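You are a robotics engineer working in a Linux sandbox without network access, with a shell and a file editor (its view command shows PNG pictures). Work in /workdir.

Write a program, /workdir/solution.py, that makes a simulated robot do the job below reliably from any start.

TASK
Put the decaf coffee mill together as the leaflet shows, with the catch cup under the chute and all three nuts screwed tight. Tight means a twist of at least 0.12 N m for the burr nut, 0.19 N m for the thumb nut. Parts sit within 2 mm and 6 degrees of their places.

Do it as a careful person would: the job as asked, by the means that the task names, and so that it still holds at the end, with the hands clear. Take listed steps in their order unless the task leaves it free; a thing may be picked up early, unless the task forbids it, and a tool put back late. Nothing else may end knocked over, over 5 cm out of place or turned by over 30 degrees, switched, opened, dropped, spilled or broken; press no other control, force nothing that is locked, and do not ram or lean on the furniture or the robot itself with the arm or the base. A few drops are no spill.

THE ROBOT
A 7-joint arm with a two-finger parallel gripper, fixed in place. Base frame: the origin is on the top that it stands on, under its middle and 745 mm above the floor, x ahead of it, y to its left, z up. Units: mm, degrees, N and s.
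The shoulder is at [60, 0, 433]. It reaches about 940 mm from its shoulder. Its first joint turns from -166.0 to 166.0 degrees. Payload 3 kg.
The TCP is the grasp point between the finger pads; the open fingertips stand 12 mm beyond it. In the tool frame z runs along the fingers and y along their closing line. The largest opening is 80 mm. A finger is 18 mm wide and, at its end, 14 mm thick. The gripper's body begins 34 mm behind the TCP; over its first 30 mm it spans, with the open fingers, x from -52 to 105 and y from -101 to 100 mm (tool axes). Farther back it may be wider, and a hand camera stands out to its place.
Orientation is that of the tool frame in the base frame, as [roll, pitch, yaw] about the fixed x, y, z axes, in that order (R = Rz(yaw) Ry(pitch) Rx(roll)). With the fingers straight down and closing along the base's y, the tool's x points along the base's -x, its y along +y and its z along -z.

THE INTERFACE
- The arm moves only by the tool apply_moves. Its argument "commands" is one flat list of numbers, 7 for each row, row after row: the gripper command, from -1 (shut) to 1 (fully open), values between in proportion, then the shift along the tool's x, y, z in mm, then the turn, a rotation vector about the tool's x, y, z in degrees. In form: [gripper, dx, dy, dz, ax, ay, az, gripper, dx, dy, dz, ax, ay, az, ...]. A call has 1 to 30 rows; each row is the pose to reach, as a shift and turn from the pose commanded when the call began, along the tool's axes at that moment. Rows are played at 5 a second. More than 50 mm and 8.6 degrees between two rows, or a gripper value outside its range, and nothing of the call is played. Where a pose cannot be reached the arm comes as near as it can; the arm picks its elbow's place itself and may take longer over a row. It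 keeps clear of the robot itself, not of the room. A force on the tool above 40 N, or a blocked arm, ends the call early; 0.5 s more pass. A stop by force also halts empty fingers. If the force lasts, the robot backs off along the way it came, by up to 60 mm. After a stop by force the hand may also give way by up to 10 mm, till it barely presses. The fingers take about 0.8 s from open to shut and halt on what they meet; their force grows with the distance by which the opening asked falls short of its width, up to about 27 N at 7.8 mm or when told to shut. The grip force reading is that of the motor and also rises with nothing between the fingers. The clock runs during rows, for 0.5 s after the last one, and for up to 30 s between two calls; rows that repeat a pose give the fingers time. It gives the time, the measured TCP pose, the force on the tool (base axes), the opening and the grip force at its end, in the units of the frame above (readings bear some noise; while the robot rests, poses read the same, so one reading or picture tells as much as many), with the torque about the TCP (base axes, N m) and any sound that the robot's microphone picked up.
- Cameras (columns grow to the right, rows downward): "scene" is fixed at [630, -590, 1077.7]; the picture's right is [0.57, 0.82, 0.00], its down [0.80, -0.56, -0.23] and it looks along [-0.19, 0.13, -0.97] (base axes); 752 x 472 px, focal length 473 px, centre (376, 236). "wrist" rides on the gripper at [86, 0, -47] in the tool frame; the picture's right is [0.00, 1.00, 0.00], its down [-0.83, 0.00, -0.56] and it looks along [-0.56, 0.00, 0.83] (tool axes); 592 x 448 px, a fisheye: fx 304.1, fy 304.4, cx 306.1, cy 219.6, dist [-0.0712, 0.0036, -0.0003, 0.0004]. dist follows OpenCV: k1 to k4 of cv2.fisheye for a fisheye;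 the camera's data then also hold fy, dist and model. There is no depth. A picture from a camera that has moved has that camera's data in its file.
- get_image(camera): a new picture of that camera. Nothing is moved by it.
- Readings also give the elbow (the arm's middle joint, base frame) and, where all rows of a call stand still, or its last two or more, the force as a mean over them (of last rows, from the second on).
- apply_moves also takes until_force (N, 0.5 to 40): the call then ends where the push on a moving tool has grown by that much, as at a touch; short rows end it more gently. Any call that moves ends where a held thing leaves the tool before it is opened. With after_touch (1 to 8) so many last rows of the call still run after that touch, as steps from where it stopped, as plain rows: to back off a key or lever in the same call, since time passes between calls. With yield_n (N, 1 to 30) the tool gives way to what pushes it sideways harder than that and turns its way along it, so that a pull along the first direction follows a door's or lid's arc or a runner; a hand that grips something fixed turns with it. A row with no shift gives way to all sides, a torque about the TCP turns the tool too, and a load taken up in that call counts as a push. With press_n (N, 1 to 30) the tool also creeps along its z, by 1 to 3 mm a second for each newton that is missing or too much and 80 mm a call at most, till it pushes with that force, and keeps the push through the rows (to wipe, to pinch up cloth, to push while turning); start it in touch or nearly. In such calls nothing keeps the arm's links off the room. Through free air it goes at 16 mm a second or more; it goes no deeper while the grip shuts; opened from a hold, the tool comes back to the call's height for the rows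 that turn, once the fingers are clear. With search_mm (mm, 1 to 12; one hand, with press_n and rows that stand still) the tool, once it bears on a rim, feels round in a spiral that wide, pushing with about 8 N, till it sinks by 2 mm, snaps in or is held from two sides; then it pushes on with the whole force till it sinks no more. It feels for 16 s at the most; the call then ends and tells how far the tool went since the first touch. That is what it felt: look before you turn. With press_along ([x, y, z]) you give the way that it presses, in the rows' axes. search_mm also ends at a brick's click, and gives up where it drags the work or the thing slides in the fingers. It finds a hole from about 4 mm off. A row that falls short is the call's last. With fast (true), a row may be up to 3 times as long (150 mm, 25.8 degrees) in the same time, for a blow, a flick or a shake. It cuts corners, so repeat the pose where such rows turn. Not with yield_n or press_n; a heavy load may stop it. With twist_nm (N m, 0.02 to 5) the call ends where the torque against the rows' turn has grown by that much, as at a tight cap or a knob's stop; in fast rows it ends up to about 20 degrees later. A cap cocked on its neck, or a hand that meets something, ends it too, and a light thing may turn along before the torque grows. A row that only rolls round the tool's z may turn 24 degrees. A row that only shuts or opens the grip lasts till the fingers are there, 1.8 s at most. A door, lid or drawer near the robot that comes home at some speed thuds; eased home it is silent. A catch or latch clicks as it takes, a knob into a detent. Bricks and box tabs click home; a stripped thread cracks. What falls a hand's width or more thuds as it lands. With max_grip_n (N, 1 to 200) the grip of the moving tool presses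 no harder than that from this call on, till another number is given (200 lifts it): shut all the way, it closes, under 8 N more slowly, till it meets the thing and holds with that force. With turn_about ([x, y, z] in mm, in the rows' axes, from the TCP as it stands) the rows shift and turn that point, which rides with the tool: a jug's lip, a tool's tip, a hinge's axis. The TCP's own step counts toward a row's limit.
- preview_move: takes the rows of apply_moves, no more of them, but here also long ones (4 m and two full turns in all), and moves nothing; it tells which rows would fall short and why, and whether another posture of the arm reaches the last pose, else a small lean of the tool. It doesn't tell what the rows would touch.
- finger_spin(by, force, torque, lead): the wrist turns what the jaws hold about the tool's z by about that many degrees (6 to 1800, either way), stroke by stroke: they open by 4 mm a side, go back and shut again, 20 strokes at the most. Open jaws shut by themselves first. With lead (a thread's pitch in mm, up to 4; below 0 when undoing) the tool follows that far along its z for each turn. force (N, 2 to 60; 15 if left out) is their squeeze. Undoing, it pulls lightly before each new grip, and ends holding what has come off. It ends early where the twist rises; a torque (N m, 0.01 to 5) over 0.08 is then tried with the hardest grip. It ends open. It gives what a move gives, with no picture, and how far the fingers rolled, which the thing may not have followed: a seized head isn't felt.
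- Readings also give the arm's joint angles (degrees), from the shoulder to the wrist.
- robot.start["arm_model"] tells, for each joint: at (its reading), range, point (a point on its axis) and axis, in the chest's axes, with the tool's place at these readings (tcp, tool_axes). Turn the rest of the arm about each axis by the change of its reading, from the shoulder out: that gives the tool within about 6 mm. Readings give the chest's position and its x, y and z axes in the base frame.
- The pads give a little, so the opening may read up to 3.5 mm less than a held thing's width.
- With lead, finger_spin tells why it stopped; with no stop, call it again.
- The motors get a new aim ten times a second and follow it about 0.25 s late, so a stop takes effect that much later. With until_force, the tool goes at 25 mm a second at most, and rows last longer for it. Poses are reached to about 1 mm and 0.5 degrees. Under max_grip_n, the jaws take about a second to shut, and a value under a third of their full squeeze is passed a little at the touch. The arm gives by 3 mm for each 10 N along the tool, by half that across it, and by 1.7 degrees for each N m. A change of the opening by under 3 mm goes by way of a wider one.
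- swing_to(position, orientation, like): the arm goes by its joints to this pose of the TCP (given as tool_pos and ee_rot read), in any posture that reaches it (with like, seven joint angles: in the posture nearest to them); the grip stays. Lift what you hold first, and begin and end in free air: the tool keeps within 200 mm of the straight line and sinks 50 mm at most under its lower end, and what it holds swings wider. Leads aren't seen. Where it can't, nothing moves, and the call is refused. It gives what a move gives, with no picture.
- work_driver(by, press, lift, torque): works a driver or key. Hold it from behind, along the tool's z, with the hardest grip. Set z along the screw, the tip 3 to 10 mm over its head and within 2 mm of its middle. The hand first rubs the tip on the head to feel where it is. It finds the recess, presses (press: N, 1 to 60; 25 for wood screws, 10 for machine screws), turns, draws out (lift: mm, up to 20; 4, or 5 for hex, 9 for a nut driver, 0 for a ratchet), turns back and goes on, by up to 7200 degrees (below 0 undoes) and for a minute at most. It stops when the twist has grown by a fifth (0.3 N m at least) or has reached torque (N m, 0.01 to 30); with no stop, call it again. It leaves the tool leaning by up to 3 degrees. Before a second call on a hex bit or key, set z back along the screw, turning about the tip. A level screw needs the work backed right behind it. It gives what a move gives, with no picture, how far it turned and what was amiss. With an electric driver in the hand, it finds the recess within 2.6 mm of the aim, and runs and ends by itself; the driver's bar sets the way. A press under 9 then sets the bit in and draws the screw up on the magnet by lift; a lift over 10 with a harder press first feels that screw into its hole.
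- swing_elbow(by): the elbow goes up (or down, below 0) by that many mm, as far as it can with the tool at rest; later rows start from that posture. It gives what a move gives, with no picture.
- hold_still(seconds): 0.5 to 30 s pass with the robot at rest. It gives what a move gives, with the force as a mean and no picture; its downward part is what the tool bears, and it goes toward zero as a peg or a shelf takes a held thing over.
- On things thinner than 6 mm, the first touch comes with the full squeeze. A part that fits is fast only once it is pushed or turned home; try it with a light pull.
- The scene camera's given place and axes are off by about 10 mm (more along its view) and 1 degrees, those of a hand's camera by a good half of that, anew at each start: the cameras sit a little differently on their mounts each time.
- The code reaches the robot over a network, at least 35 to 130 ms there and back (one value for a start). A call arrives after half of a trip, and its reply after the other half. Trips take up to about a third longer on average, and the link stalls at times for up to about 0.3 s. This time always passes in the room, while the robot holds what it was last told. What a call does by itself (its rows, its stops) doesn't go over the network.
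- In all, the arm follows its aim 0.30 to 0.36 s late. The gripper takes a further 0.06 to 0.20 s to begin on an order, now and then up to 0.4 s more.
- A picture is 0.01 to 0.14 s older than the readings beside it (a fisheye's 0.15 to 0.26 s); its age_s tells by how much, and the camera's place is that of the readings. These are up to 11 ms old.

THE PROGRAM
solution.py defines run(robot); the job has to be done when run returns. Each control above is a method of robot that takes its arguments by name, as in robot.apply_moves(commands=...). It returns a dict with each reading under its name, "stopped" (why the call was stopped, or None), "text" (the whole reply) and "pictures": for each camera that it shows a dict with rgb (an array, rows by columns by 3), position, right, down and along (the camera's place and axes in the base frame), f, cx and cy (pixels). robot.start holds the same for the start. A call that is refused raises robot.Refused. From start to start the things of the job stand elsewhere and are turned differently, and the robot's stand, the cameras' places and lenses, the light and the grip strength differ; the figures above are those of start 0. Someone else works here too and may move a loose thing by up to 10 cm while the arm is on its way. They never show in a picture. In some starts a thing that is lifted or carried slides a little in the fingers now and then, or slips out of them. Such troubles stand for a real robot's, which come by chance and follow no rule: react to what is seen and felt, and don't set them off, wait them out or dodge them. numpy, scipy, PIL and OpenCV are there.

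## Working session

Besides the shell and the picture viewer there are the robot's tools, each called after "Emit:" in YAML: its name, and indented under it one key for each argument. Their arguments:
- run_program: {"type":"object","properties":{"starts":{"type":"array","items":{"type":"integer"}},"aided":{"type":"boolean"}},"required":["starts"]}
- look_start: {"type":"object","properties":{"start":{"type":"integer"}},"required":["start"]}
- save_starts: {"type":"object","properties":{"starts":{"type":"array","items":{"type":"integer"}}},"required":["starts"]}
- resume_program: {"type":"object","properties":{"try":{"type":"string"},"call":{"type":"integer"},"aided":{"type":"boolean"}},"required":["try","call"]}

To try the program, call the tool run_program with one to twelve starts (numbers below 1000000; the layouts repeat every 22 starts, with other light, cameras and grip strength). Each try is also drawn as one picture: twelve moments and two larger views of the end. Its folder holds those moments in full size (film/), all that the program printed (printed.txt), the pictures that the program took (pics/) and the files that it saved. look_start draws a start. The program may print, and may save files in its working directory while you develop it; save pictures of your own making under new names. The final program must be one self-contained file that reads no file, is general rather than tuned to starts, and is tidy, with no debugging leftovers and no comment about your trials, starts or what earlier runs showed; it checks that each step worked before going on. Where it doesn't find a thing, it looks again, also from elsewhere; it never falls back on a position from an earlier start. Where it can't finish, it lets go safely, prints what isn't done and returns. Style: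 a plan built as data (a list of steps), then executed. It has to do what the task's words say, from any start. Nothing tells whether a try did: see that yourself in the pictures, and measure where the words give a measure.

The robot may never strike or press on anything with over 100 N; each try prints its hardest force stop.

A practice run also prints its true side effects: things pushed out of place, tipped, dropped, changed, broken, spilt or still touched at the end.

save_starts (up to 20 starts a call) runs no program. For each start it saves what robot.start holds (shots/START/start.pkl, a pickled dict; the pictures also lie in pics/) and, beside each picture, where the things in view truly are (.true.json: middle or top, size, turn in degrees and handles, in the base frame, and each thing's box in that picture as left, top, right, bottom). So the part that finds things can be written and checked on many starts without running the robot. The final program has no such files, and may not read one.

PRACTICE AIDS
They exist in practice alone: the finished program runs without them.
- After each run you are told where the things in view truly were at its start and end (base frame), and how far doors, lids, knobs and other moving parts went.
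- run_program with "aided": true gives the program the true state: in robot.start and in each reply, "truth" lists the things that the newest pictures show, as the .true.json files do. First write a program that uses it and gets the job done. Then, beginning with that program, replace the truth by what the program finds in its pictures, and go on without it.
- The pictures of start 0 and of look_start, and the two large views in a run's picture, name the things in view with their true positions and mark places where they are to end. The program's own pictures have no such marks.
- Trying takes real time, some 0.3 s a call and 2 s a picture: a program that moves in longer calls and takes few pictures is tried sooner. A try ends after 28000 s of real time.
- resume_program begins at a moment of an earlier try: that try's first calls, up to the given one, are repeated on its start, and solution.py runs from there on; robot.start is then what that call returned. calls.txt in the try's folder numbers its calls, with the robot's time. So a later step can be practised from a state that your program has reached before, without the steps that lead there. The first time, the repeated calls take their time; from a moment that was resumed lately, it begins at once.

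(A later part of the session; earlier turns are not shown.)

```bash
cd /workdir && cat src/a_geometry.py src/b_models.py src/c_parts.py
```

```text
"""Puts the decaf coffee mill together.

Every thing has a small geometric model. Its outline is fitted to the hand camera's pictures to
tell where it lies, on the table or in the fingers; the same models keep the arm clear of things.
Lengths are in mm; a pose is a 4 x 4 matrix.
"""
import functools
import itertools
from dataclasses import dataclass

import cv2
import numpy as np
from scipy import ndimage
from scipy.sparse.csgraph import dijkstra
from scipy.spatial import ConvexHull
from scipy.spatial.transform import Rotation

X, Y, Z = np.eye(3)


# ---------------------------------------------------------------------------------------------
# Geometry
# ---------------------------------------------------------------------------------------------

def norm(v):
    return np.sqrt(np.einsum("...i,...i", v, v))


def unit(v):
    return np.asarray(v, float) / np.maximum(norm(v), 1e-12)[..., None]


def angle_between(a, b):
    return np.degrees(np.arccos(np.clip(np.sum(unit(a) * unit(b), axis=-1), -1, 1)))


def heading(degrees):
    a = np.radians(degrees)
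    return np.stack([np.cos(a), np.sin(a), 0 * a], axis=-1)


def bearing(v):
    return np.degrees(np.arctan2(v[1], v[0]))


def pose(place=(0, 0, 0), axes=None):
    result = np.eye(4)
    result[:3, 3] = place
    if axes is not None:
        result[:3, :3] = axes
    return result


def turn(axis, degrees=1.0):
    return pose(axes=Rotation.from_rotvec(np.multiply(axis, degrees), degrees=True).as_matrix())


def inverse(frame):
    return pose(-frame[:3, :3].T @ frame[:3, 3], frame[:3, :3].T)


def carry(frame, points):
    return np.asarray(points) @ frame[:3, :3].T + frame[:3, 3]


def into(frame, points):
    return (np.asarray(points) - frame[:3, 3]) @ frame[:3, :3]


def nudge(six):
    """The pose given by a shift and a rotation vector in degrees."""
    return pose(six[:3]) @ turn(six[3:])


def offset(start, end):
    """The shift and rotation vector that lead from one pose to another, in the first one's axes."""
    step = inverse(start) @ end
    return np.r_[step[:3, 3], Rotation.from_matrix(step[:3, :3]).as_rotvec(degrees=True)]


def aligning(a, b):
    """The shortest turn that takes direction a to direction b."""
    axis = np.cross(a, b)
    if norm(axis) < 1e-9:
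        axis = np.cross(a, X if abs(a[0]) < 0.9 else Y)
    return turn(unit(axis), angle_between(a, b))


def spaced(length, step):
    count = max(int(round(length / step)), 1)
    return (np.arange(count) + 0.5) / count


def around(half, step):
    return np.arange(-round(half / step), round(half / step) + 1) * step


def lattice(*ranges):
    """All points with the given x, y and z."""
    return np.stack(np.meshgrid(*ranges, indexing="ij"), axis=-1).astype(float)


class Round:
    """A solid of revolution about z. Its profile of (radius, height) runs anticlockwise."""

    def __init__(self, profile, at=(0, 0, 0), frame=None):
        self.frame = pose(at) if frame is None else frame
        self.start = np.array(profile, float)
        self.run = np.roll(self.start, -1, axis=0) - self.start
        self.radius = self.start[:, 0].max()
        self.low, self.high = self.start[:, 1].min(), self.start[:, 1].max()
        self.middle = carry(self.frame, [0, 0, (self.low + self.high) / 2])
        self.reach = np.hypot(self.radius, (self.high - self.low) / 2)

    def edges(self, eye, step):
        """Points and directions along the rims and along the flanks' silhouettes."""
        eye = into(self.frame, eye)
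        points, along = [], []
        for (r, z), (dr, dz) in zip(self.start, self.run):
            if r > 0:
                out = heading(360 * spaced(max(2 * np.pi * r, 8 * step), step))
                points.append(r * out + z * Z)
                along.append(np.cross(Z, out))
            if dz > 0 and r + dr / 2 > 0:
                cosine = (r + dr / dz * (eye[2] - z)) / max(norm(eye[:2]), 1e-6)
                if abs(cosine) < 0.98:
                    for side in (-1, 1):
                        out = heading(bearing(eye) + side * np.degrees(np.arccos(cosine)))
                        line = dr * out + dz * Z
                        share = spaced(norm(line), step)[:, None]
                        points.append(r * out + z * Z + share * line)
                        along.append(np.tile(unit(line), (len(share), 1)))
        return carry(self.frame, np.vstack(points)), np.vstack(along) @ self.frame[:3, :3].T

    def hit(self, eye, rays):
        """How many of its own lengths each ray from the eye runs before it meets the solid."""
        eye, rays = into(self.frame, eye), rays @ self.frame[:3, :3]
        (r, z), (dr, dz) = self.start.T[..., None], self.run.T[..., None]
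        flat = dz == 0
        slope = dr / np.where(flat, 1, dz)
        r0, r1 = r + slope * (eye[2] - z), slope * rays[:, 2]
        aa, ab, bb = np.sum(rays[:, :2] ** 2, axis=1), rays[:, :2] @ eye[:2], eye[:2] @ eye[:2]
        a, b, c = aa - r1 * r1, ab - r0 * r1, bb - r0 * r0
        with np.errstate(all="ignore"):
            root = np.sqrt(b * b - a * c)
            t = np.where(flat, (z - eye[2]) / rays[:, 2], np.stack([-b - root, -b + root]) / a)
            share = np.where(flat, (np.sqrt(aa * t * t + 2 * ab * t + bb) - r) / dr,
                             (eye[2] + t * rays[:, 2] - z) / dz)
            return np.where((share >= 0) & (share <= 1) & (t > 0), t, np.inf).min(axis=(0, 1))

    def distance(self, points):
        """Distance from the surface, below zero inside."""
        local = into(self.frame, points)
        r = norm(local[:, :2]) - self.start[:, :1]
        z = local[:, 2] - self.start[:, 1:]
        dr, dz = self.run.T[..., None]
        share = np.clip((r * dr + z * dz) / (dr * dr + dz * dz), 0, 1)
        skin = self.start[:, 0] + self.run[:, 0] / 2 > 0
        gap = np.hypot(r - share * dr, z - share * dz)[skin].min(axis=0)
        crossings = ((z >= 0) != (z >= dz)) & ((r * dz - z * dr) * dz < 0)
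        return np.where(crossings.sum(axis=0) % 2, -gap, gap)


def cylinder(radius, low, high, at=(0, 0, 0), frame=None):
    return Round([(0, low), (radius, low), (radius, high), (0, high)], at, frame)


def tube(inner, outer, low, high, at=(0, 0, 0)):
    return Round([(inner, low), (outer, low), (outer, high), (inner, high)], at)


class Box:
    """A block between two corners, with round holes (x, y, radius) drawn on its top."""

    def __init__(self, low, high, frame=np.eye(4), holes=()):
        self.frame = frame @ pose(np.add(low, high) / 2)
        self.half = np.abs(np.subtract(high, low)) / 2
        self.middle, self.reach, self.holes = self.frame[:3, 3], norm(self.half), holes

    def edges(self, eye, step):
        points, along = [], []
        for k, a, b in itertools.product(range(3), (-1, 1), (-1, 1)):
            share = 2 * spaced(2 * self.half[k], step)[:, None] - 1
            points.append((np.roll([0, a, b], k) + share * np.roll(X, k)) * self.half)
            along.append(np.tile(np.roll(X, k), (len(share), 1)))
        for x, y, r in self.holes:
            out = heading(360 * spaced(max(2 * np.pi * r, 8 * step), step))
            points.append(r * out + (x, y, self.half[2]))
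            along.append(np.cross(Z, out))
        return carry(self.frame, np.vstack(points)), np.vstack(along) @ self.frame[:3, :3].T

    def hit(self, eye, rays):
        eye, rays = into(self.frame, eye), rays @ self.frame[:3, :3] + 1e-12
        a, b = (-self.half - eye) / rays, (self.half - eye) / rays
        enter, leave = np.minimum(a, b).max(axis=1), np.maximum(a, b).min(axis=1)
        return np.where((enter < leave) & (enter > 0), enter, np.inf)

    def distance(self, points):
        gap = np.abs(into(self.frame, points)) - self.half
        return norm(np.maximum(gap, 0)) + np.minimum(gap.max(axis=1), 0)


class Prism(Box):
    """A convex profile of (y, z), anticlockwise, drawn out along x."""

    def __init__(self, profile, half_width):
        super().__init__((-half_width, *np.min(profile, axis=0)), (half_width, *np.max(profile, axis=0)))
        corners = np.insert(profile, 0, 0, axis=1) - self.middle
        runs, side = np.roll(corners, -1, axis=0) - corners, half_width * X
        self.normals = np.vstack([unit(np.cross(runs, X)), X, -X])
        self.levels = np.sum(self.normals * np.vstack([corners, side, -side]), axis=1)
        self.lines = [*zip(corners - side, runs), *zip(corners + side, runs), *((c - side, 2 * side) for c in corners)]

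    def edges(self, eye, step):
        points, along = zip(*[(start + share * run, unit(run)) for start, run in self.lines
                              for share in spaced(norm(run), step)])
        return carry(self.frame, points), np.array(along)

    def hit(self, eye, rays):
        rate = rays @ self.normals.T + 1e-12
        t = (self.levels - self.normals @ into(self.frame, eye)) / rate
        enter, leave = np.where(rate < 0, t, -np.inf).max(axis=1), np.where(rate > 0, t, np.inf).min(axis=1)
        return np.where((enter < leave) & (enter > 0), enter, np.inf)

    def distance(self, points):
        return np.maximum(super().distance(points), np.max(into(self.frame, points) @ self.normals.T - self.levels, axis=1))


class Coil(Round):
    """A right-handed coil of wire, wound closer at its ends."""

    def __init__(self, radius, wire, height, turns):
        super().__init__([(radius - wire, 0), (radius + wire, 0), (radius + wire, height), (radius - wire, height)])
        self.wire, self.turns = wire, turns

    def edges(self, eye, step):
        radius = self.radius - self.wire
        share = spaced(2 * np.pi * radius * self.turns, 1.5 * step)
        out = heading(360 * self.turns * share)
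        core = radius * out + np.interp(share, (0, 0.13, 0.87, 1), (0.012, 0.07, 0.915, 0.975))[:, None] * self.high * Z
        along = unit(2 * np.pi * radius * np.cross(Z, out) + self.high / self.turns * Z)
        aside = self.wire * unit(np.cross(along, core - eye))
        return np.vstack([core - aside, core + aside]), np.vstack([along, along])

    def hit(self, eye, rays):
        return super().hit(eye, rays) + 5 * self.wire / norm(rays)


def hidden(solids, eye, points):
    """Which points the solids hide from the eye."""
    rays = points - eye
    first = np.min([solid.hit(eye, rays) for solid in solids], axis=0)
    return (1 - first) * norm(rays) > 0.4


def outline(solids, eye, step):
    """The edges of the solids that the eye sees: points and directions."""
    points, along = map(np.vstack, zip(*[solid.edges(eye, step) for solid in solids]))
    seen = ~hidden(solids, eye, points)
    return points[seen], along[seen]


def skin(solids, step):
    """Points all over the solids' surfaces."""
    points = []
    for solid in solids:
        if isinstance(solid, Box):
            grid = lattice(*[np.linspace(-1, 1, int(2 * half / step) + 2) for half in solid.half])
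            local = grid[np.abs(grid).max(axis=-1) == 1] * solid.half
        else:
            local = np.vstack([r * heading(360 * spaced(2 * np.pi * r + 3 * step, step)) + z * Z
                               for start, run in zip(solid.start, solid.run)
                               for r, z in np.linspace(start, start + run, int(norm(run) / step) + 1, False)])
        points.append(carry(solid.frame, local))
    return np.vstack(points)


# ---------------------------------------------------------------------------------------------
# Models of the things
# ---------------------------------------------------------------------------------------------

# The mill's frame: the origin is on the table under the shaft, x runs along the board, and the
# cup stands toward -y.
BOARD_TOP, BASE_TOP, DECK_TOP, BOSS_TOP, SHAFT_TOP, POST_TOP = 12, 24, 120, 125, 176, 187
POST_X, CUP_Y = 44, -72.2
BOARD_MIDDLE, BOARD_HALF = np.array([0, -70, 0]), np.array([349.5, 149.5, 0])


def stud(x, top):
    return Round([(0, DECK_TOP), (4, DECK_TOP), (3.9, top - 1.7), (2.9, top), (0, top)], (x, 0, 0))


BOARD = [Box(BOARD_MIDDLE - BOARD_HALF, BOARD_MIDDLE + BOARD_HALF + BOARD_TOP * Z)]
PEGS = [cylinder(radius, BOARD_TOP, top, (x, y, 0)) for x, y, radius, top in (
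    (-125, 0, 3.5, 19), (-125, -70, 3.5, 24), (-125, -140, 3.5, 19), (125, -75, 3.5, 27),
    (185, -75, 3.5, 27), (125, -145, 3.5, 19), (185, -145, 3.5, 19), (285, 10, 12.5, 20))]
RESTS = [Box((x - 4, -15, BOARD_TOP), (x + 4, 35, 24)) for x in (135, 195)]
MILL = [
    Box((-59.7, -111.5, BOARD_TOP), (59.7, 49.7, BASE_TOP)),
    tube(27, 30.6, BASE_TOP, 27.2, (0, CUP_Y, 0)),
    cylinder(37.9, BASE_TOP, 112.5),
    Box((-57.4, -35.5, 112.5), (57.4, 35.5, DECK_TOP - 0.6)),
    cylinder(22.7, DECK_TOP, BOSS_TOP - 0.3),
    stud(0, SHAFT_TOP), stud(-POST_X, POST_TOP), stud(POST_X, POST_TOP),
    Box((11, -35.7, DECK_TOP), (16, -30.7, 129)), Box((-16, -35.7, DECK_TOP), (-11, -30.7, 129)),
]
SWITCH = [Box((36, -10, 60), (46, 10, 100))]
LEAFLET = [Box((-210, 0, 0), (210, 303, -3), pose((0, -96, 3)) @ turn(X, 60))]
LEAFLET_STAND = [Prism([(-100, 0), (100, 0), (56, 270)], 214)]
ROBOT_PLATE = [Box((-187, -122, 66), (161, 222, 100)), cylinder(112, 0, 66)]
ROBOT_TRUNK = [Round([(0, 100), (76, 100), (62, 240), (62, 480), (0, 480)], (60, 0, 0)),
               Box((-100, -97, 100), (90, 97, 130)), cylinder(45, 100, 1200, (-140, 175, 0))]

# In the tool's frame.
HAND_CAMERA = pose((86, 0, -47), np.array([[0, 1, 0], [-0.8273, 0, -0.5618], [-0.5618, 0, 0.8273]]).T)
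HAND_BODY = [Box((-22, -101, -34), (22, 101, -48)), Box((-31, -103, -48), (31, 103, -108)),
             Box((-53, -18, -46), (-31, 18, -104)), Box((74, -16, -49), (108, 16, -84)),
             Box((31, -8, -68), (80, 8, -108))]


def fingers(opening):
    """Pad, crank and root of each finger."""
    solids = []
    for side in (turn(Z, 0), turn(Z, 180)):
        face = side @ pose((0, opening / 2, 0))
        solids += [Box((-9, 0, -6), (9, 14.5, 12), face),
                   Box((-10, -4, 0), (10, 3.5, -21), face @ pose((0, 12, -6)) @ turn(X, 31)),
                   Box((-10.5, 11, -22), (10.5, 26.5, -34), face)]
    return solids


@dataclass(eq=False)
class Kind:
    """A kind of part. Its frame has the origin in the middle of its underside, and z up."""
    name: str
    solids: list
    bands: list              # where the pads hold it: width, lowest and highest z
    balance: float           # the height of its centre of mass
    warm: bool = False       # brass, wood or red, as against steel or black
    clarity: float = 0.71    # the share of its outline that shows as edges in plain sight
    period: int = 0          # the turn about z after which it looks the same; 0 if it is round
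    keyed: bool = False      # whether that turn matters at its place
    reversible: bool = False
    grips: tuple = ((0, 0),)  # the turns about z and the shifts along x at which it can be held
    extras: tuple = ()       # solids that the fingers keep out of, but that have no outline

    def __post_init__(self):
        self.skin = skin(self.solids, 4)
        self.hull = self.skin[ConvexHull(self.skin).vertices]
        self.hull = self.hull if len(self.hull) > 8 else skin(self.solids, 7)
        self.height = self.skin[:, 2].max()
        self.middle = self.height / 2 * Z
        self.reach = norm(self.skin - self.middle).max()
        ups = heading(np.arange(181))[:, [1, 2, 0]]
        self.poise = np.max((self.balance * Z - self.skin) @ ups.T, axis=0)
        self.rests = sorted({self.comes_to_rest(tilt) for tilt in range(0, 181, 15)})

    def comes_to_rest(self, tilt):
        """The tilt at which it ends when it is let go at the given one on level ground."""
        tilt = int(round(tilt))
        while True:
            near = np.arange(max(tilt - 3, 0), min(tilt + 4, 181))
            lowest = int(near[self.poise[near].argmin()])
            if lowest == tilt:
                return tilt
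            tilt = lowest


def lathe(*profile):
    return [Round(profile)]


CUP = Kind("catch cup", lathe((0, 0), (26.1, 0), (26.1, 62), (24.6, 62), (24.6, 2), (0, 2)), [(52, 0, 62)], 26)
SWEEPER = Kind("sweeper wheel", lathe((4.6, 0), (21, 0), (21, 3.5), (9, 3.5), (9, 15.7), (4.6, 15.7)),
               [(18, 8, 16), (42, 0, 3.5)], 4.5, warm=True, extras=(tube(9, 20.5, 3, 8),))
CONE = Kind("cone burr", lathe((4.5, 0), (14.8, 0), (14.8, 6.5), (9.4, 20), (4.5, 20)), [(29.6, 0, 6.5)], 8.5)
BURR_NUT = Kind("burr nut", lathe((4.5, 0), (11, 0), (11, 12.8), (8, 15.9), (0, 15.9), (0, 15.4), (4.5, 15.4)),
                [(22, 0, 12.8)], 8, clarity=0.64)
CHAMBER = Kind("burr chamber",
               [tube(24.2, 29, 0, 31.9), Prism([(-64, 3), (-27, 3), (-27, 22), (-54, 18), (-64, 10)], 9.5)],
               [(58, 0, 32)], 14.5, period=360, keyed=True, grips=tuple((spin, 0) for spin in range(0, 360, 15)))
RING = Kind("ring burr", lathe((17.5, 0), (22.6, 0), (22.6, 8), (27, 8), (27, 21.9), (16.8, 21.9)), [(54, 8, 22)], 12.5)
SPRING = Kind("spring", [Coil(6.5, 0.9, 46, 10)], [(14.8, 0, 46)], 23, clarity=0.42, period=360, reversible=True)
PLATE = Kind("bridge plate",
             [Box((-58, -28, 0), (58, 28, 7.8), holes=[(0, 0, 18), (-POST_X, 0, 4.8), (POST_X, 0, 4.8)])],
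             [(56, 0, 8)], 4, warm=True, clarity=0.8, period=180, keyed=True, reversible=True,
             grips=((0, 0), (0, 14), (0, -14)))
THUMB_NUT = Kind("thumb nut", lathe((4.6, 0), (7.6, 0), (7.6, 4), (12.85, 4), (12.85, 14), (4.6, 14)),
                 [(25.7, 4, 14)], 8.3, warm=True, clarity=0.75)
HOPPER = Kind("hopper", lathe((0, 0), (17, 0), (17, 6.7), (20.8, 6.7), (20.8, 22.2), (30, 42.6), (30, 78.9),
                              (27.5, 78.9), (0, 1)), [(60, 43, 79)], 40, clarity=0.62)
LID = Kind("hopper lid", lathe((0, 0), (26, 0), (26, 7), (30, 7), (30, 11), (28.6, 12.9), (8.8, 12.9), (8.8, 29.1),
                               (6.8, 31), (0, 31)), [(17.6, 13, 29), (60, 7, 11)], 8.7, warm=True)
STOCK = [CUP, SWEEPER, CONE, BURR_NUT, CHAMBER, RING, SPRING, SPRING, PLATE, THUMB_NUT, THUMB_NUT, HOPPER, LID]
```

```bash
cd /workdir && cat src/d_sight.py src/e_find.py
```

```text
# ---------------------------------------------------------------------------------------------
# Pictures, and fitting models to them
# ---------------------------------------------------------------------------------------------

def sample(image, pixels):
    """The image between its pixels."""
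    flat = np.clip(pixels.reshape(len(pixels), -1, 2), -9999, 9999).astype(np.float32)
    values = cv2.remap(image, flat, None, cv2.INTER_LINEAR)
    return values.reshape(pixels.shape[:-1] + image.shape[2:])


def redness(rgb):
    return np.log((rgb[..., 0] + 4.0) / (rgb[..., 2] + 4.0))


class View:
    """A picture with its camera. `mount` corrects the place that the robot gives for the camera."""

    BINS = 8

    def __init__(self, picture, mount=np.eye(4), opening=80):
        self.rgb = np.ascontiguousarray(picture["rgb"], np.uint8)
        self.size = np.array(self.rgb.shape[1::-1])
        axes = np.array([picture["right"], picture["down"], picture["along"]], float).T
        self.given = pose(picture["position"], Rotation.from_matrix(axes).as_matrix())
        self.focal = np.array([picture["f"], picture.get("fy", picture["f"])])
        self.centre = np.array([picture["cx"], picture["cy"]])
        self.bend = np.r_[picture["dist"][::-1], 1] if "dist" in picture else None
        self.tool = self.given @ inverse(HAND_CAMERA)
        self.opening = opening
        self.edge_maps = {}
        self.remount(mount)
        self.cast = np.percentile(redness(self.rgb[self.free > 0][::50]), 70)

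    def remount(self, mount):
        self.frame = self.given @ mount
        self.eye = self.frame[:3, 3]
        on_hand = self.bend is not None
        self.free = self.uncovered([Body(fingers(self.opening) + HAND_BODY[:1], self.tool)] * on_hand)

    def uncovered(self, bodies):
        """A mask of the pixels within the lens's circle that the bodies leave free."""
        grid = np.mgrid[1.5:self.size[1]:4, 1.5:self.size[0]:4][::-1].transpose(1, 2, 0)
        free = norm(grid - self.centre) < 0.97 * self.focal[0]
        far = self.eye + 2000 * self.rays(grid)
        for body in bodies:
            free[free] = ~body.hides(self.eye, far[free])
        free = cv2.resize(free.astype(np.uint8), tuple(self.size), interpolation=cv2.INTER_NEAREST)
        return cv2.erode(free, np.ones((9, 9)), borderValue=0)

    def project(self, points, frame=None):
        local = into(self.frame if frame is None else frame, points)
        if self.bend is None:
            scale = 1 / np.maximum(local[..., 2], 1e-3)
        else:
            across = np.maximum(norm(local[..., :2]), 1e-9)
            theta = np.minimum(np.arctan2(across, local[..., 2]), 1.5)
            scale = theta * np.polyval(self.bend, theta * theta) / across
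        return local[..., :2] * scale[..., None] * self.focal + self.centre

    def rays(self, pixels):
        flat = (pixels - self.centre) / self.focal
        out = np.maximum(norm(flat), 1e-9)
        theta = np.arctan(out)
        for _ in range(0 if self.bend is None else 8):
            theta = out / np.polyval(self.bend, theta * theta)
        local = np.concatenate([flat * (np.sin(theta) / out)[..., None], np.cos(theta)[..., None]], -1)
        return local @ self.frame[:3, :3].T

    def index(self, pixels):
        column, row = np.moveaxis(np.clip(pixels + 0.5, 0, self.size - 1).astype(np.int32), -1, 0)
        return row, column

    def shows(self, points, screens=()):
        """Which points are in the picture, hidden neither by the hand nor by the screening bodies."""
        seen = self.free[self.index(self.project(points))] > 0
        for body in screens:
            seen[seen] = ~body.hides(self.eye, points[seen])
        return seen

    def tint(self, points):
        """How much redder than blue the points look, rid of the camera's cast."""
        return redness(self.rgb[self.index(self.project(points))]) - self.cast

    def warm(self, points):
        return self.tint(points) > 0.14

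    def grain(self, point):
        """The size of a pixel at that point."""
        return norm(point - self.eye) / self.focal[0]

    def trace(self, body, spacing, screens=()):
        """A body's visible outline: its points, their pixels and the normals in the picture."""
        step = spacing * self.grain(body.middle)
        points, along = outline(body.solids, into(body.frame, self.eye), step)
        points, along = carry(body.frame, points), along @ body.frame[:3, :3].T
        seen = self.shows(points, screens)
        points, along = points[seen], along[seen]
        pixels = self.project(points)
        return points, pixels, unit(self.project(points + 0.1 * along) - pixels)[:, ::-1] * (1, -1)

    def edge_map(self, slack):
        """For each direction, how clearly an edge runs within `slack` pixels, from 0 to 255."""
        if slack not in self.edge_maps:
            image = cv2.GaussianBlur(self.rgb.astype(np.float32), (0, 0), 0.7)
            dx, dy = (cv2.Scharr(image, -1, *order) / 32 for order in ((1, 0), (0, 1)))
            level = 1.5 + cv2.blur(image.mean(axis=2), (5, 5)) / 40
            strongest = np.sqrt(np.sum(dx * dx + dy * dy, axis=2)) + 1e-3
            crisp = np.clip(strongest / cv2.dilate(strongest, np.ones((3, 3))), 0, 1) ** 4
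            excess = np.maximum(strongest - 0.5 * cv2.blur(np.minimum(strongest, 3 * level), (9, 9)), 0)
            clear = crisp * excess ** 2 / (excess ** 2 + level ** 2)
            maps = []
            for way in heading(180 * np.arange(self.BINS) / self.BINS).astype(np.float32):
                agree = np.clip(norm(dx * way[0] + dy * way[1]) / strongest / 0.97, 0, 1) ** 8
                wide = cv2.dilate(255 * clear * agree, np.ones((2 * slack + 1,) * 2))
                maps.append(cv2.GaussianBlur(wide, (0, 0), 0.4 + 0.4 * slack).astype(np.uint8))
            self.edge_maps[slack] = np.array(maps)
        return self.edge_maps[slack]

    def evidence(self, pixels, normals, slack):
        bins = np.round(bearing(normals.T) * self.BINS / 180).astype(int) % self.BINS
        return self.edge_map(slack)[(bins, *self.index(pixels))].sum(axis=-1) / 255

    def edge_votes(self, body, shifts, slack, spacing, screens=()):
        """The edge evidence summed along the body's outline for each shift, and the most possible."""
        points, pixels, normals = self.trace(body, spacing, screens)
        if body.reach < 0.3 * norm(body.middle - self.eye):
            moved = self.project(body.middle + shifts) - self.project(body.middle)
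            pixels = pixels.astype(np.float32) + moved[:, None].astype(np.float32)
        else:
            pixels = self.project(points + shifts[:, None])
        return self.evidence(pixels, normals, slack), len(points)

    def nearest_edges(self, pixels, normals, span):
        """How far along each normal the likeliest edge lies, and a weight for how clear it is."""
        steps = np.arange(-span - 1, span + 1.01, 0.5)
        line = pixels[:, None] + steps[:, None] * normals[:, None]
        side = (normals[:, ::-1] * (1, -1))[:, None]
        profile = np.mean([sample(self.rgb, line + k * side) for k in (-1.2, 0, 1.2)], axis=0)
        profile = ndimage.gaussian_filter1d(profile, 0.8, axis=1, mode="nearest")
        slope = norm(profile[:, 2:] - profile[:, :-2])
        peak = (slope[:, 1:-1] >= slope[:, 2:]) & (slope[:, 1:-1] > slope[:, :-2])
        merit = peak * np.sqrt(slope[:, 1:-1]) * np.exp(-0.5 * (steps[2:-2] / (0.6 * span)) ** 2)
        best, rows = merit.argmax(axis=1), np.arange(len(pixels))
        before, top, after = (slope[rows, best + k] for k in range(3))
        shift = np.clip(0.25 * (before - after) / np.minimum(before - 2 * top + after, -1e-6), -0.5, 0.5)
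        level = 1.5 + profile.mean(axis=(1, 2)) / 40
        return steps[best + 2] + shift, peak.any(axis=1) * np.clip((top / level - 0.6) / 1.5, 0, 1)


class Body:
    """Solids at a pose in the base frame."""

    def __init__(self, solids, frame=np.eye(4)):
        self.solids, self.frame = solids, frame
        self.middles = carry(self.frame, [solid.middle for solid in self.solids])
        self.reaches = np.array([solid.reach for solid in self.solids])
        self.middle = self.middles[0]
        self.reach = np.max(norm(self.middles - self.middle) + self.reaches)

    def hides(self, eye, points):
        rays, toward = unit(points - eye), self.middles - eye
        miss = np.sum(toward ** 2, axis=1) - np.maximum(rays @ toward.T, 0) ** 2
        near = [solid for solid, met in zip(self.solids, (miss < self.reaches ** 2).any(axis=0)) if met]
        if not near:
            return np.zeros(len(points), bool)
        return hidden(near, into(self.frame, eye), into(self.frame, points))

    def clearance(self, points, radii, enough):
        """The least gap between the body and the balls, or `enough` if that is less."""
        low, high = points.min(axis=0), points.max(axis=0)
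        apart = norm(self.middles - np.clip(self.middles, low, high)) - self.reaches - radii.max()
        for k in np.flatnonzero(apart < enough):
            near = norm(points - self.middles[k]) - radii < self.reaches[k] + enough
            if near.any():
                gaps = self.solids[k].distance(into(self.frame, points[near])) - radii[near]
                enough = min(enough, gaps.min())
        return enough


def edge_score(views, body, shifts=np.zeros((1, 3)), slack=1, spacing=3, screens=()):
    """The share of the body's outline that the pictures show as edges, for each shift."""
    votes, most = zip(*[view.edge_votes(body, shifts, slack, spacing, screens) for view in views])
    return np.sum(votes, axis=0) / (sum(most) + 30 / spacing)


def edge_equations(view, body, span, screens=(), spacing=2.5, search=0):
    """For the outline's points: how many pixels each lies off its edge, how that changes as the
    point moves, and its weight. The outline as a whole may first move by `search` pixels."""
    points, pixels, normals = view.trace(body, spacing, screens)
    if not len(points):
        return points, points, np.zeros(0), np.zeros(0)
    slopes = np.stack([np.sum((view.project(points + 0.01 * axis) - pixels) * normals, axis=1)
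                       for axis in (X, Y, Z)], axis=1) / 0.01
    moves = lattice(around(search, 1.5), around(search, 1.5)).reshape(-1, 2)
    move = moves[view.evidence(pixels + moves[:, None], normals, 2).argmax()] if search else moves[0]
    misses, weights = view.nearest_edges(pixels + move, normals, span)
    return points, slopes, misses + normals @ move, weights


def motion_terms(frame, points, slopes):
    """The same slopes for a shift and a turn (degrees) in the axes of a frame."""
    slopes = slopes @ frame[:3, :3]
    return np.hstack([slopes, np.radians(np.cross(into(frame, points), slopes))])


def robust_step(terms, misses, weights, scale, stiffness, strain=0):
    """The step that cancels the misses, with no regard to outliers, held back by springs."""
    step = np.zeros(terms.shape[1])
    for widen in (3, 2, 1.5, 1, 1, 1):
        trust = weights / (1 + ((misses - terms @ step) / (widen * scale)) ** 2) ** 2
        step = np.linalg.solve(terms.T @ (terms * trust[:, None]) + np.diag(stiffness),
                               terms.T @ (trust * misses) - stiffness * strain)
    return step


def calibrate(views, mill, mount):
    """Fits the mill's pose and the hand camera's mount together."""
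    for span, search in ((6, 18), (5, 12), (4, 6), (3, 3), (2, 0), (2, 0), (1.5, 0), (1.5, 0)):
        rows = []
        for view, solids in itertools.product(views, (MILL, BOARD)):
            screens = [Body(MILL, mill), Body(ROBOT_PLATE)] if solids is BOARD else []
            points, slopes, misses, weights = edge_equations(view, Body(solids, mill), span, screens, 4, search)
            rows.append((np.hstack([motion_terms(mill, points, slopes)[:, [0, 1, 5]],
                                    -motion_terms(view.frame, points, slopes)]), misses, weights))
        terms, misses, weights = map(np.concatenate, zip(*rows))
        step = robust_step(terms, misses, weights, 0.25 * span, np.array([1, 1, 5, 5, 5, 5, 50, 50, 50]))
        mill, mount = mill @ pose((*step[:2], 0)) @ turn(Z, step[2]), mount @ nudge(step[3:])
        for view in views:
            view.remount(mount)
    return mill, mount


def find_board(views):
    """The pose of the blue board's middle, up to a half turn; None if too little of it shows."""
    cell, half = 5, 1100
    ground = lattice(np.arange(-half, half + 1, cell), np.arange(-half, half + 1, cell), [BOARD_TOP])[:, :, 0]
    blue, seen = np.zeros((2, *ground.shape[:2]), np.float32)
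    for view in views:
        weight = view.shows(ground) / view.grain(ground) ** 3
        blue += weight * (view.tint(ground) < -0.35)
        seen += weight
    evidence = np.where(seen > 0, np.minimum(2 * blue / (seen + 1e-9), 1) - 0.3, 0).astype(np.float32)
    length, depth = (2 * BOARD_HALF[:2] / cell).astype(int) | 1
    best, frame = 0.3, None
    for yaw in np.arange(0, 180, 1.0):
        at = (carry(turn(Z, yaw), ground)[..., 1::-1] + half) / cell
        score = cv2.blur(sample(evidence, at), (depth, length))
        if score.max() > best:
            best, frame = score.max(), turn(Z, yaw) @ pose(ground.reshape(-1, 3)[score.argmax()] * (1, 1, 0))
    return frame


def best_standing(views, solids, frame, xs, ys, yaws, slack, spacing):
    """The score and pose at which the solids match best, among shifts and turns on the table."""
    shifts = lattice(xs, ys, [0]).reshape(-1, 3) @ frame[:3, :3].T
    found = []
    for yaw in yaws:
        scores = edge_score(views, Body(solids, frame @ turn(Z, yaw)), shifts, slack, spacing)
        found.append((scores.max(), pose(shifts[scores.argmax()]) @ frame @ turn(Z, yaw)))
    return max(found, key=lambda entry: entry[0])


def find_mill(views, board):
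    """The mill's rough pose on the board."""
    tries = [best_standing(views, MILL, board @ turn(Z, half_turn) @ pose(-BOARD_MIDDLE),
                           around(24, 4), around(24, 4), (-2, 0, 2), 3, 6) for half_turn in (0, 180)]
    return max(tries, key=lambda entry: entry[0])[1]


def find_leaflet(views, mill):
    """The score and pose of the leaflet that stands behind the board."""
    tries = [best_standing(views, LEAFLET, mill @ pose((x, 290, 0)), around(60, 10), around(130, 8),
                           around(30, 2), 3, 14) for x in around(480, 120)]
    tries = [best_standing(views, LEAFLET, frame, around(12, 2), around(12, 2), around(3, 0.5), 1, 8)
             for _, frame in tries]
    return max(tries, key=lambda entry: entry[0])


def find_table(views, mill):
    """The table's top, whose front edge runs along the board."""
    rim = [Box((-500, 0, -1), (500, 1, 0))]
    edge = best_standing(views, rim, mill @ pose((0, -310, 0)), [0], around(80, 1), [0], 1, 8)[1]
    return Body([Box((-900, 0, -30), (900, 800, 0))], edge)


# ---------------------------------------------------------------------------------------------
# Finding the parts
# ---------------------------------------------------------------------------------------------

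SURE, LIKELY = 0.85, 0.7     # scores of a match; a part in plain sight has about 1


class Part(Body):
    """A part at a pose, with how well the pictures bear that out."""

    def __init__(self, kind, frame, score=0.0):
        super().__init__(kind.solids, frame)
        self.kind, self.score = kind, score
        self.tilt = angle_between(frame[:3, 2], Z)

    def moved(self, motion):
        """After a shift and a turn about its middle, both along the base's axes."""
        return Part(self.kind, pose(self.middle) @ motion @ pose(-self.middle) @ self.frame, self.score)

    def turned(self, motion):
        """After a turn about its middle, along its own axes."""
        return Part(self.kind, self.frame @ pose(self.kind.middle) @ motion @ pose(-self.kind.middle), self.score)

    def gap_to(self, bodies):
        return clearance(bodies, self.frame, self.kind.skin, 0, 30)

    def rated(self, views, screens=()):
        score = edge_score(views, self, screens=screens)[0]
        points = carry(self.frame, self.kind.skin[::3])
        warm = np.concatenate([view.warm(points[view.shows(points, screens)]) for view in views])
        agrees = (warm.sum() > 0.4 * len(warm)) == self.kind.warm
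        return Part(self.kind, self.frame, score / self.kind.clarity * (1 if agrees else 0.6))

    def fitted(self, views, spans=(4, 3, 2, 2, 1.5), screens=(), stiffness=(1, 1, 1, 0.1, 0.1, 0.1), axes=np.eye(3)):
        """Moved so that its outline lies on the pictures' edges. The stiffness holds it back in
        each shift and turn along the axes."""
        part, strain, stiffness = self, np.zeros(6), np.array(stiffness)
        for span in spans:
            equations = [edge_equations(view, part, span, screens) for view in views]
            points, slopes, misses, weights = map(np.concatenate, zip(*equations))
            terms = motion_terms(pose(part.middle, axes), points, slopes)
            step = robust_step(terms, misses, weights, 0.25 * span, stiffness, 0.2 * strain)
            part, strain = part.moved(nudge(np.r_[axes @ step[:3], axes @ step[3:]])), strain + step
        return part.rated(views, screens)


class Spot:
    """A place where a part may lie, with the pictures that show it best and the ground under it."""

    HALF = 150

    def __init__(self, place, views, bodies, count=5):
        self.place, self.bodies, self.views = place, bodies, []
        merits = {view: view.grain(place) ** -2 for view in views if view.shows(place[None], bodies)[0]}
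        while merits and len(self.views) < count:
            best = max(merits, key=merits.get)
            self.views.append(best)
            merits = {view: merit * min(0.3 + angle_between(view.eye - place, best.eye - place) / 40, 1)
                      for view, merit in merits.items() if view is not best}
        patch = place + lattice(around(15, 3), around(15, 3), [0]).reshape(-1, 3)
        self.warmth = np.sum([view.warm(patch).mean() / len(self.views) for view in self.views])
        cells = lattice(around(self.HALF, 2), around(self.HALF, 2), [0])[:, :, 0] + place * (1, 1, 0)
        sky = place + 1e4 * Z
        self.ground = np.zeros(cells.shape[:2], np.float32)
        for body in bodies:
            for solid, middle in zip(body.solids, body.middles):
                if solid not in PEGS and middle[2] < place[2] + 5 and norm(middle - place) < solid.reach + 80:
                    share = solid.hit(into(body.frame, sky), (cells.reshape(-1, 3) - sky) @ body.frame[:3, :3])
                    heights = (1 - share.reshape(self.ground.shape)) * sky[2]
                    self.ground = np.maximum(self.ground, np.where(heights < place[2] + 15, heights, 0))

    def may_hold(self, kind):
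        return bool(self.views) and (self.warmth > 0.12 if kind.warm else self.warmth < 0.4)

    def ground_under(self, points):
        cell = np.clip((points[..., :2] - self.place[:2] + self.HALF + 1) / 2, 0, self.HALF).astype(int)
        return self.ground[cell[..., 0], cell[..., 1]]

    def slid(self, part, radius, slack):
        """The part at the place on the ground, within the radius, where it matches best."""
        grain = np.mean([view.grain(self.place) for view in self.views])
        steps = around(radius, (1 + slack) * grain)
        shifts = lattice(steps, steps, [0]).reshape(-1, 3)
        shifts = shifts[norm(shifts) <= radius + 1]
        hull = carry(part.frame, part.kind.hull)
        hull = hull[hull[:, 2] < hull[:, 2].min() + 14]
        shifts[:, 2] = np.max(self.ground_under(hull + shifts[:, None]) - hull[:, 2], axis=1)
        scores = edge_score(self.views[:4], part, shifts, slack, max(3, 0.18 * part.kind.reach / grain))
        return Part(part.kind, pose(shifts[scores.argmax()]) @ part.frame, scores.max())

    def spun(self, part, radius):
        """The part at the turn about its own axis at which it matches best."""
        step = 7.5 if part.kind.keyed else 45
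        flips = [0] if part.kind.reversible else [0, 180]
        tries = [self.slid(part.turned(turn(X, flip) @ turn(Z, spin)), radius, 2 if part.kind.keyed else 0)
                 for spin in np.arange(0, part.kind.period, step) for flip in flips]
        return best_of(tries) or part

    def search(self, kind, tilts, radius):
        """The best match for a part of that kind at one of the tilts."""
        step = tilt_step(kind)
        upright = Part(kind, pose(self.place - kind.middle))
        if kind.keyed:
            upright, radius = self.spun(upright, radius), 25
            upright = upright.turned(turn(Y, 180)) if upright.tilt > 90 else upright
        tries = [self.slid(upright.moved(turn(heading(way), tilt)), radius, 3)
                 for tilt in tilts for way in 360 * spaced(360 * np.sin(np.radians(tilt)), step)]
        tries = sorted(tries, key=lambda part: -part.score)[:6]
        tries = [self.spun(part, 4).fitted(self.views, (6, 4, 3), self.bodies) for part in tries]
        return best_of([self.settled(part) for part in sorted(tries, key=lambda part: -part.score)[:2]])

    def settled(self, part):
        """Fitted closely. A part that lies nearly as it would on level ground is taken to lie so."""
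        if part.kind.reversible and part.tilt > 90:
            part = part.turned(turn(X, 180))
        part = part.fitted(self.views, screens=self.bodies)
        rest = min(part.kind.rests, key=lambda tilt: abs(tilt - part.tilt))
        level = part.moved(turn(unit(np.cross(Z, part.frame[:3, 2])), rest - part.tilt))
        if abs(rest - part.tilt) < 10 and abs(self.hover(level)) < 3:
            level = level.moved(pose(-self.hover(level) * Z))
            level = level.fitted(self.views, (2, 1.5, 1.5), self.bodies, (1, 1, 1e7, 1e7, 1e7, 0.1))
            part = level if level.score > part.score - 0.03 else part
        if abs(self.hover(part)) > 4 or part.gap_to(self.bodies) < -3:
            part.score *= 0.7
        return part

    def hover(self, part):
        """How high the part is over the ground."""
        hull = carry(part.frame, part.kind.hull)
        ground = np.min([self.ground_under(hull + side) for side in 2 * heading(np.arange(45, 360, 90))], axis=0)
        return np.min(hull[:, 2] - ground)


def best_of(parts):
    return max(parts, key=lambda part: part.score, default=None)


def tilt_step(kind):
    return np.clip(500 / kind.solids[0].reach, 12, 22)


def likely_tilts(kind, tier):
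    """Upright, then as it may rest on level ground, then leaning, then anyhow."""
    rests = [tilt for tilt in kind.rests[1:] if tilt <= 90 or not kind.reversible]
    anyhow = np.arange(0, 90 if kind.reversible else 180, tilt_step(kind))
    return ([0], rests + list(anyhow[1:3]), anyhow[3:])[tier]


def raised_places(views, mill, area, table, outlined, covered):
    """Places within the area (low and high corner in the mill's frame) at which the pictures agree
    on edges above the ground that no known body accounts for. The clearest come first."""
    cell = 2
    grid = carry(mill, lattice(*[np.arange(area[0][k], area[1][k], cell) for k in (0, 1)], [0])[:, :, 0])
    size = grid.shape[1::-1]
    coarse = cv2.resize(grid, None, fx=0.2, fy=0.2, interpolation=cv2.INTER_AREA)
    layers = []
    for view in views:
        known = view.uncovered([table])
        for body in outlined + [table]:
            known[view.index(view.trace(body, 1)[1])] = 1
        free = view.free * view.uncovered(covered) * (1 - cv2.dilate(known, np.ones((9, 9))))
        weight = np.minimum((view.eye[2] / norm(coarse - view.eye) / view.grain(coarse)) ** 2, 1.5)
        layers.append((view, cv2.resize(weight, size)[..., None].astype(np.float32),
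                       np.dstack([view.edge_map(1).max(axis=0) / 255 * free, free]).astype(np.float32)))
    relief, height = np.zeros((2, *grid.shape[:2]))
    for z in np.arange(area[0][2], area[1][2], cell):
        sums = sum(weight * sample(image, cv2.resize(view.project(coarse + z * Z).astype(np.float32), size))
                   for view, weight, image in layers)
        score = sums[..., 0] / (sums[..., 1] + 0.6) - 0.3
        better = score > relief
        points = grid[better] + z * Z
        better[better] = np.min([solid.distance(into(body.frame, points))
                                 for body in outlined for solid in body.solids], axis=0) > 4
        relief[better], height[better] = score[better], z
    relief = np.minimum(relief, 2 * ndimage.median_filter(relief, 9, mode="constant"))
    smooth, height = (cv2.GaussianBlur(image, (0, 0), 8 / cell) for image in (relief, relief * height))
    peaks = (smooth == ndimage.maximum_filter(smooth, 30 // cell)) & (smooth > 0.04)
    places = grid[peaks] + (height[peaks] / smooth[peaks])[:, None] * Z
    return places[np.argsort(-smooth[peaks])]


def identify(spots, kinds, least):
    """The parts of those kinds that lie at the spots, and the doubtful matches for the rest."""
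    kinds, found, tries = list(kinds), [], []
    for tier in range(3):
        for spot in spots:
            if not any(covers(part, spot.place) for part in found):
                tries += [spot.search(kind, likely_tilts(kind, tier), 6 + 0.8 * kind.solids[0].reach)
                          for kind in set(kinds) if spot.may_hold(kind)]
        for part in sorted(tries, key=lambda part: (0.5 - part.score) * part.kind.clarity * part.kind.reach ** 0.5):
            enough = least if tier == 2 else max(least, SURE)
            if part.kind in kinds and part.score > enough and not any(overlap(part, other) for other in found):
                kinds.remove(part.kind)
                found.append(part)
    doubts = [part for part in tries if part.kind in kinds and not any(overlap(part, other) for other in found)]
    return found, sorted(doubts, key=lambda part: -part.score)


def covers(part, place):
    """Whether the place lies within the part as seen from above."""
    points = np.vstack([carry(part.frame, part.kind.skin * share) for share in ((1, 1, 1), (0.6, 0.6, 1), (0.2, 0.2, 1))])
    return norm((points - place)[:, :2]).min() < 6


def overlap(part, other):
    return covers(other, part.middle) or covers(part, other.middle) or part.gap_to([other]) < -2.5
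```

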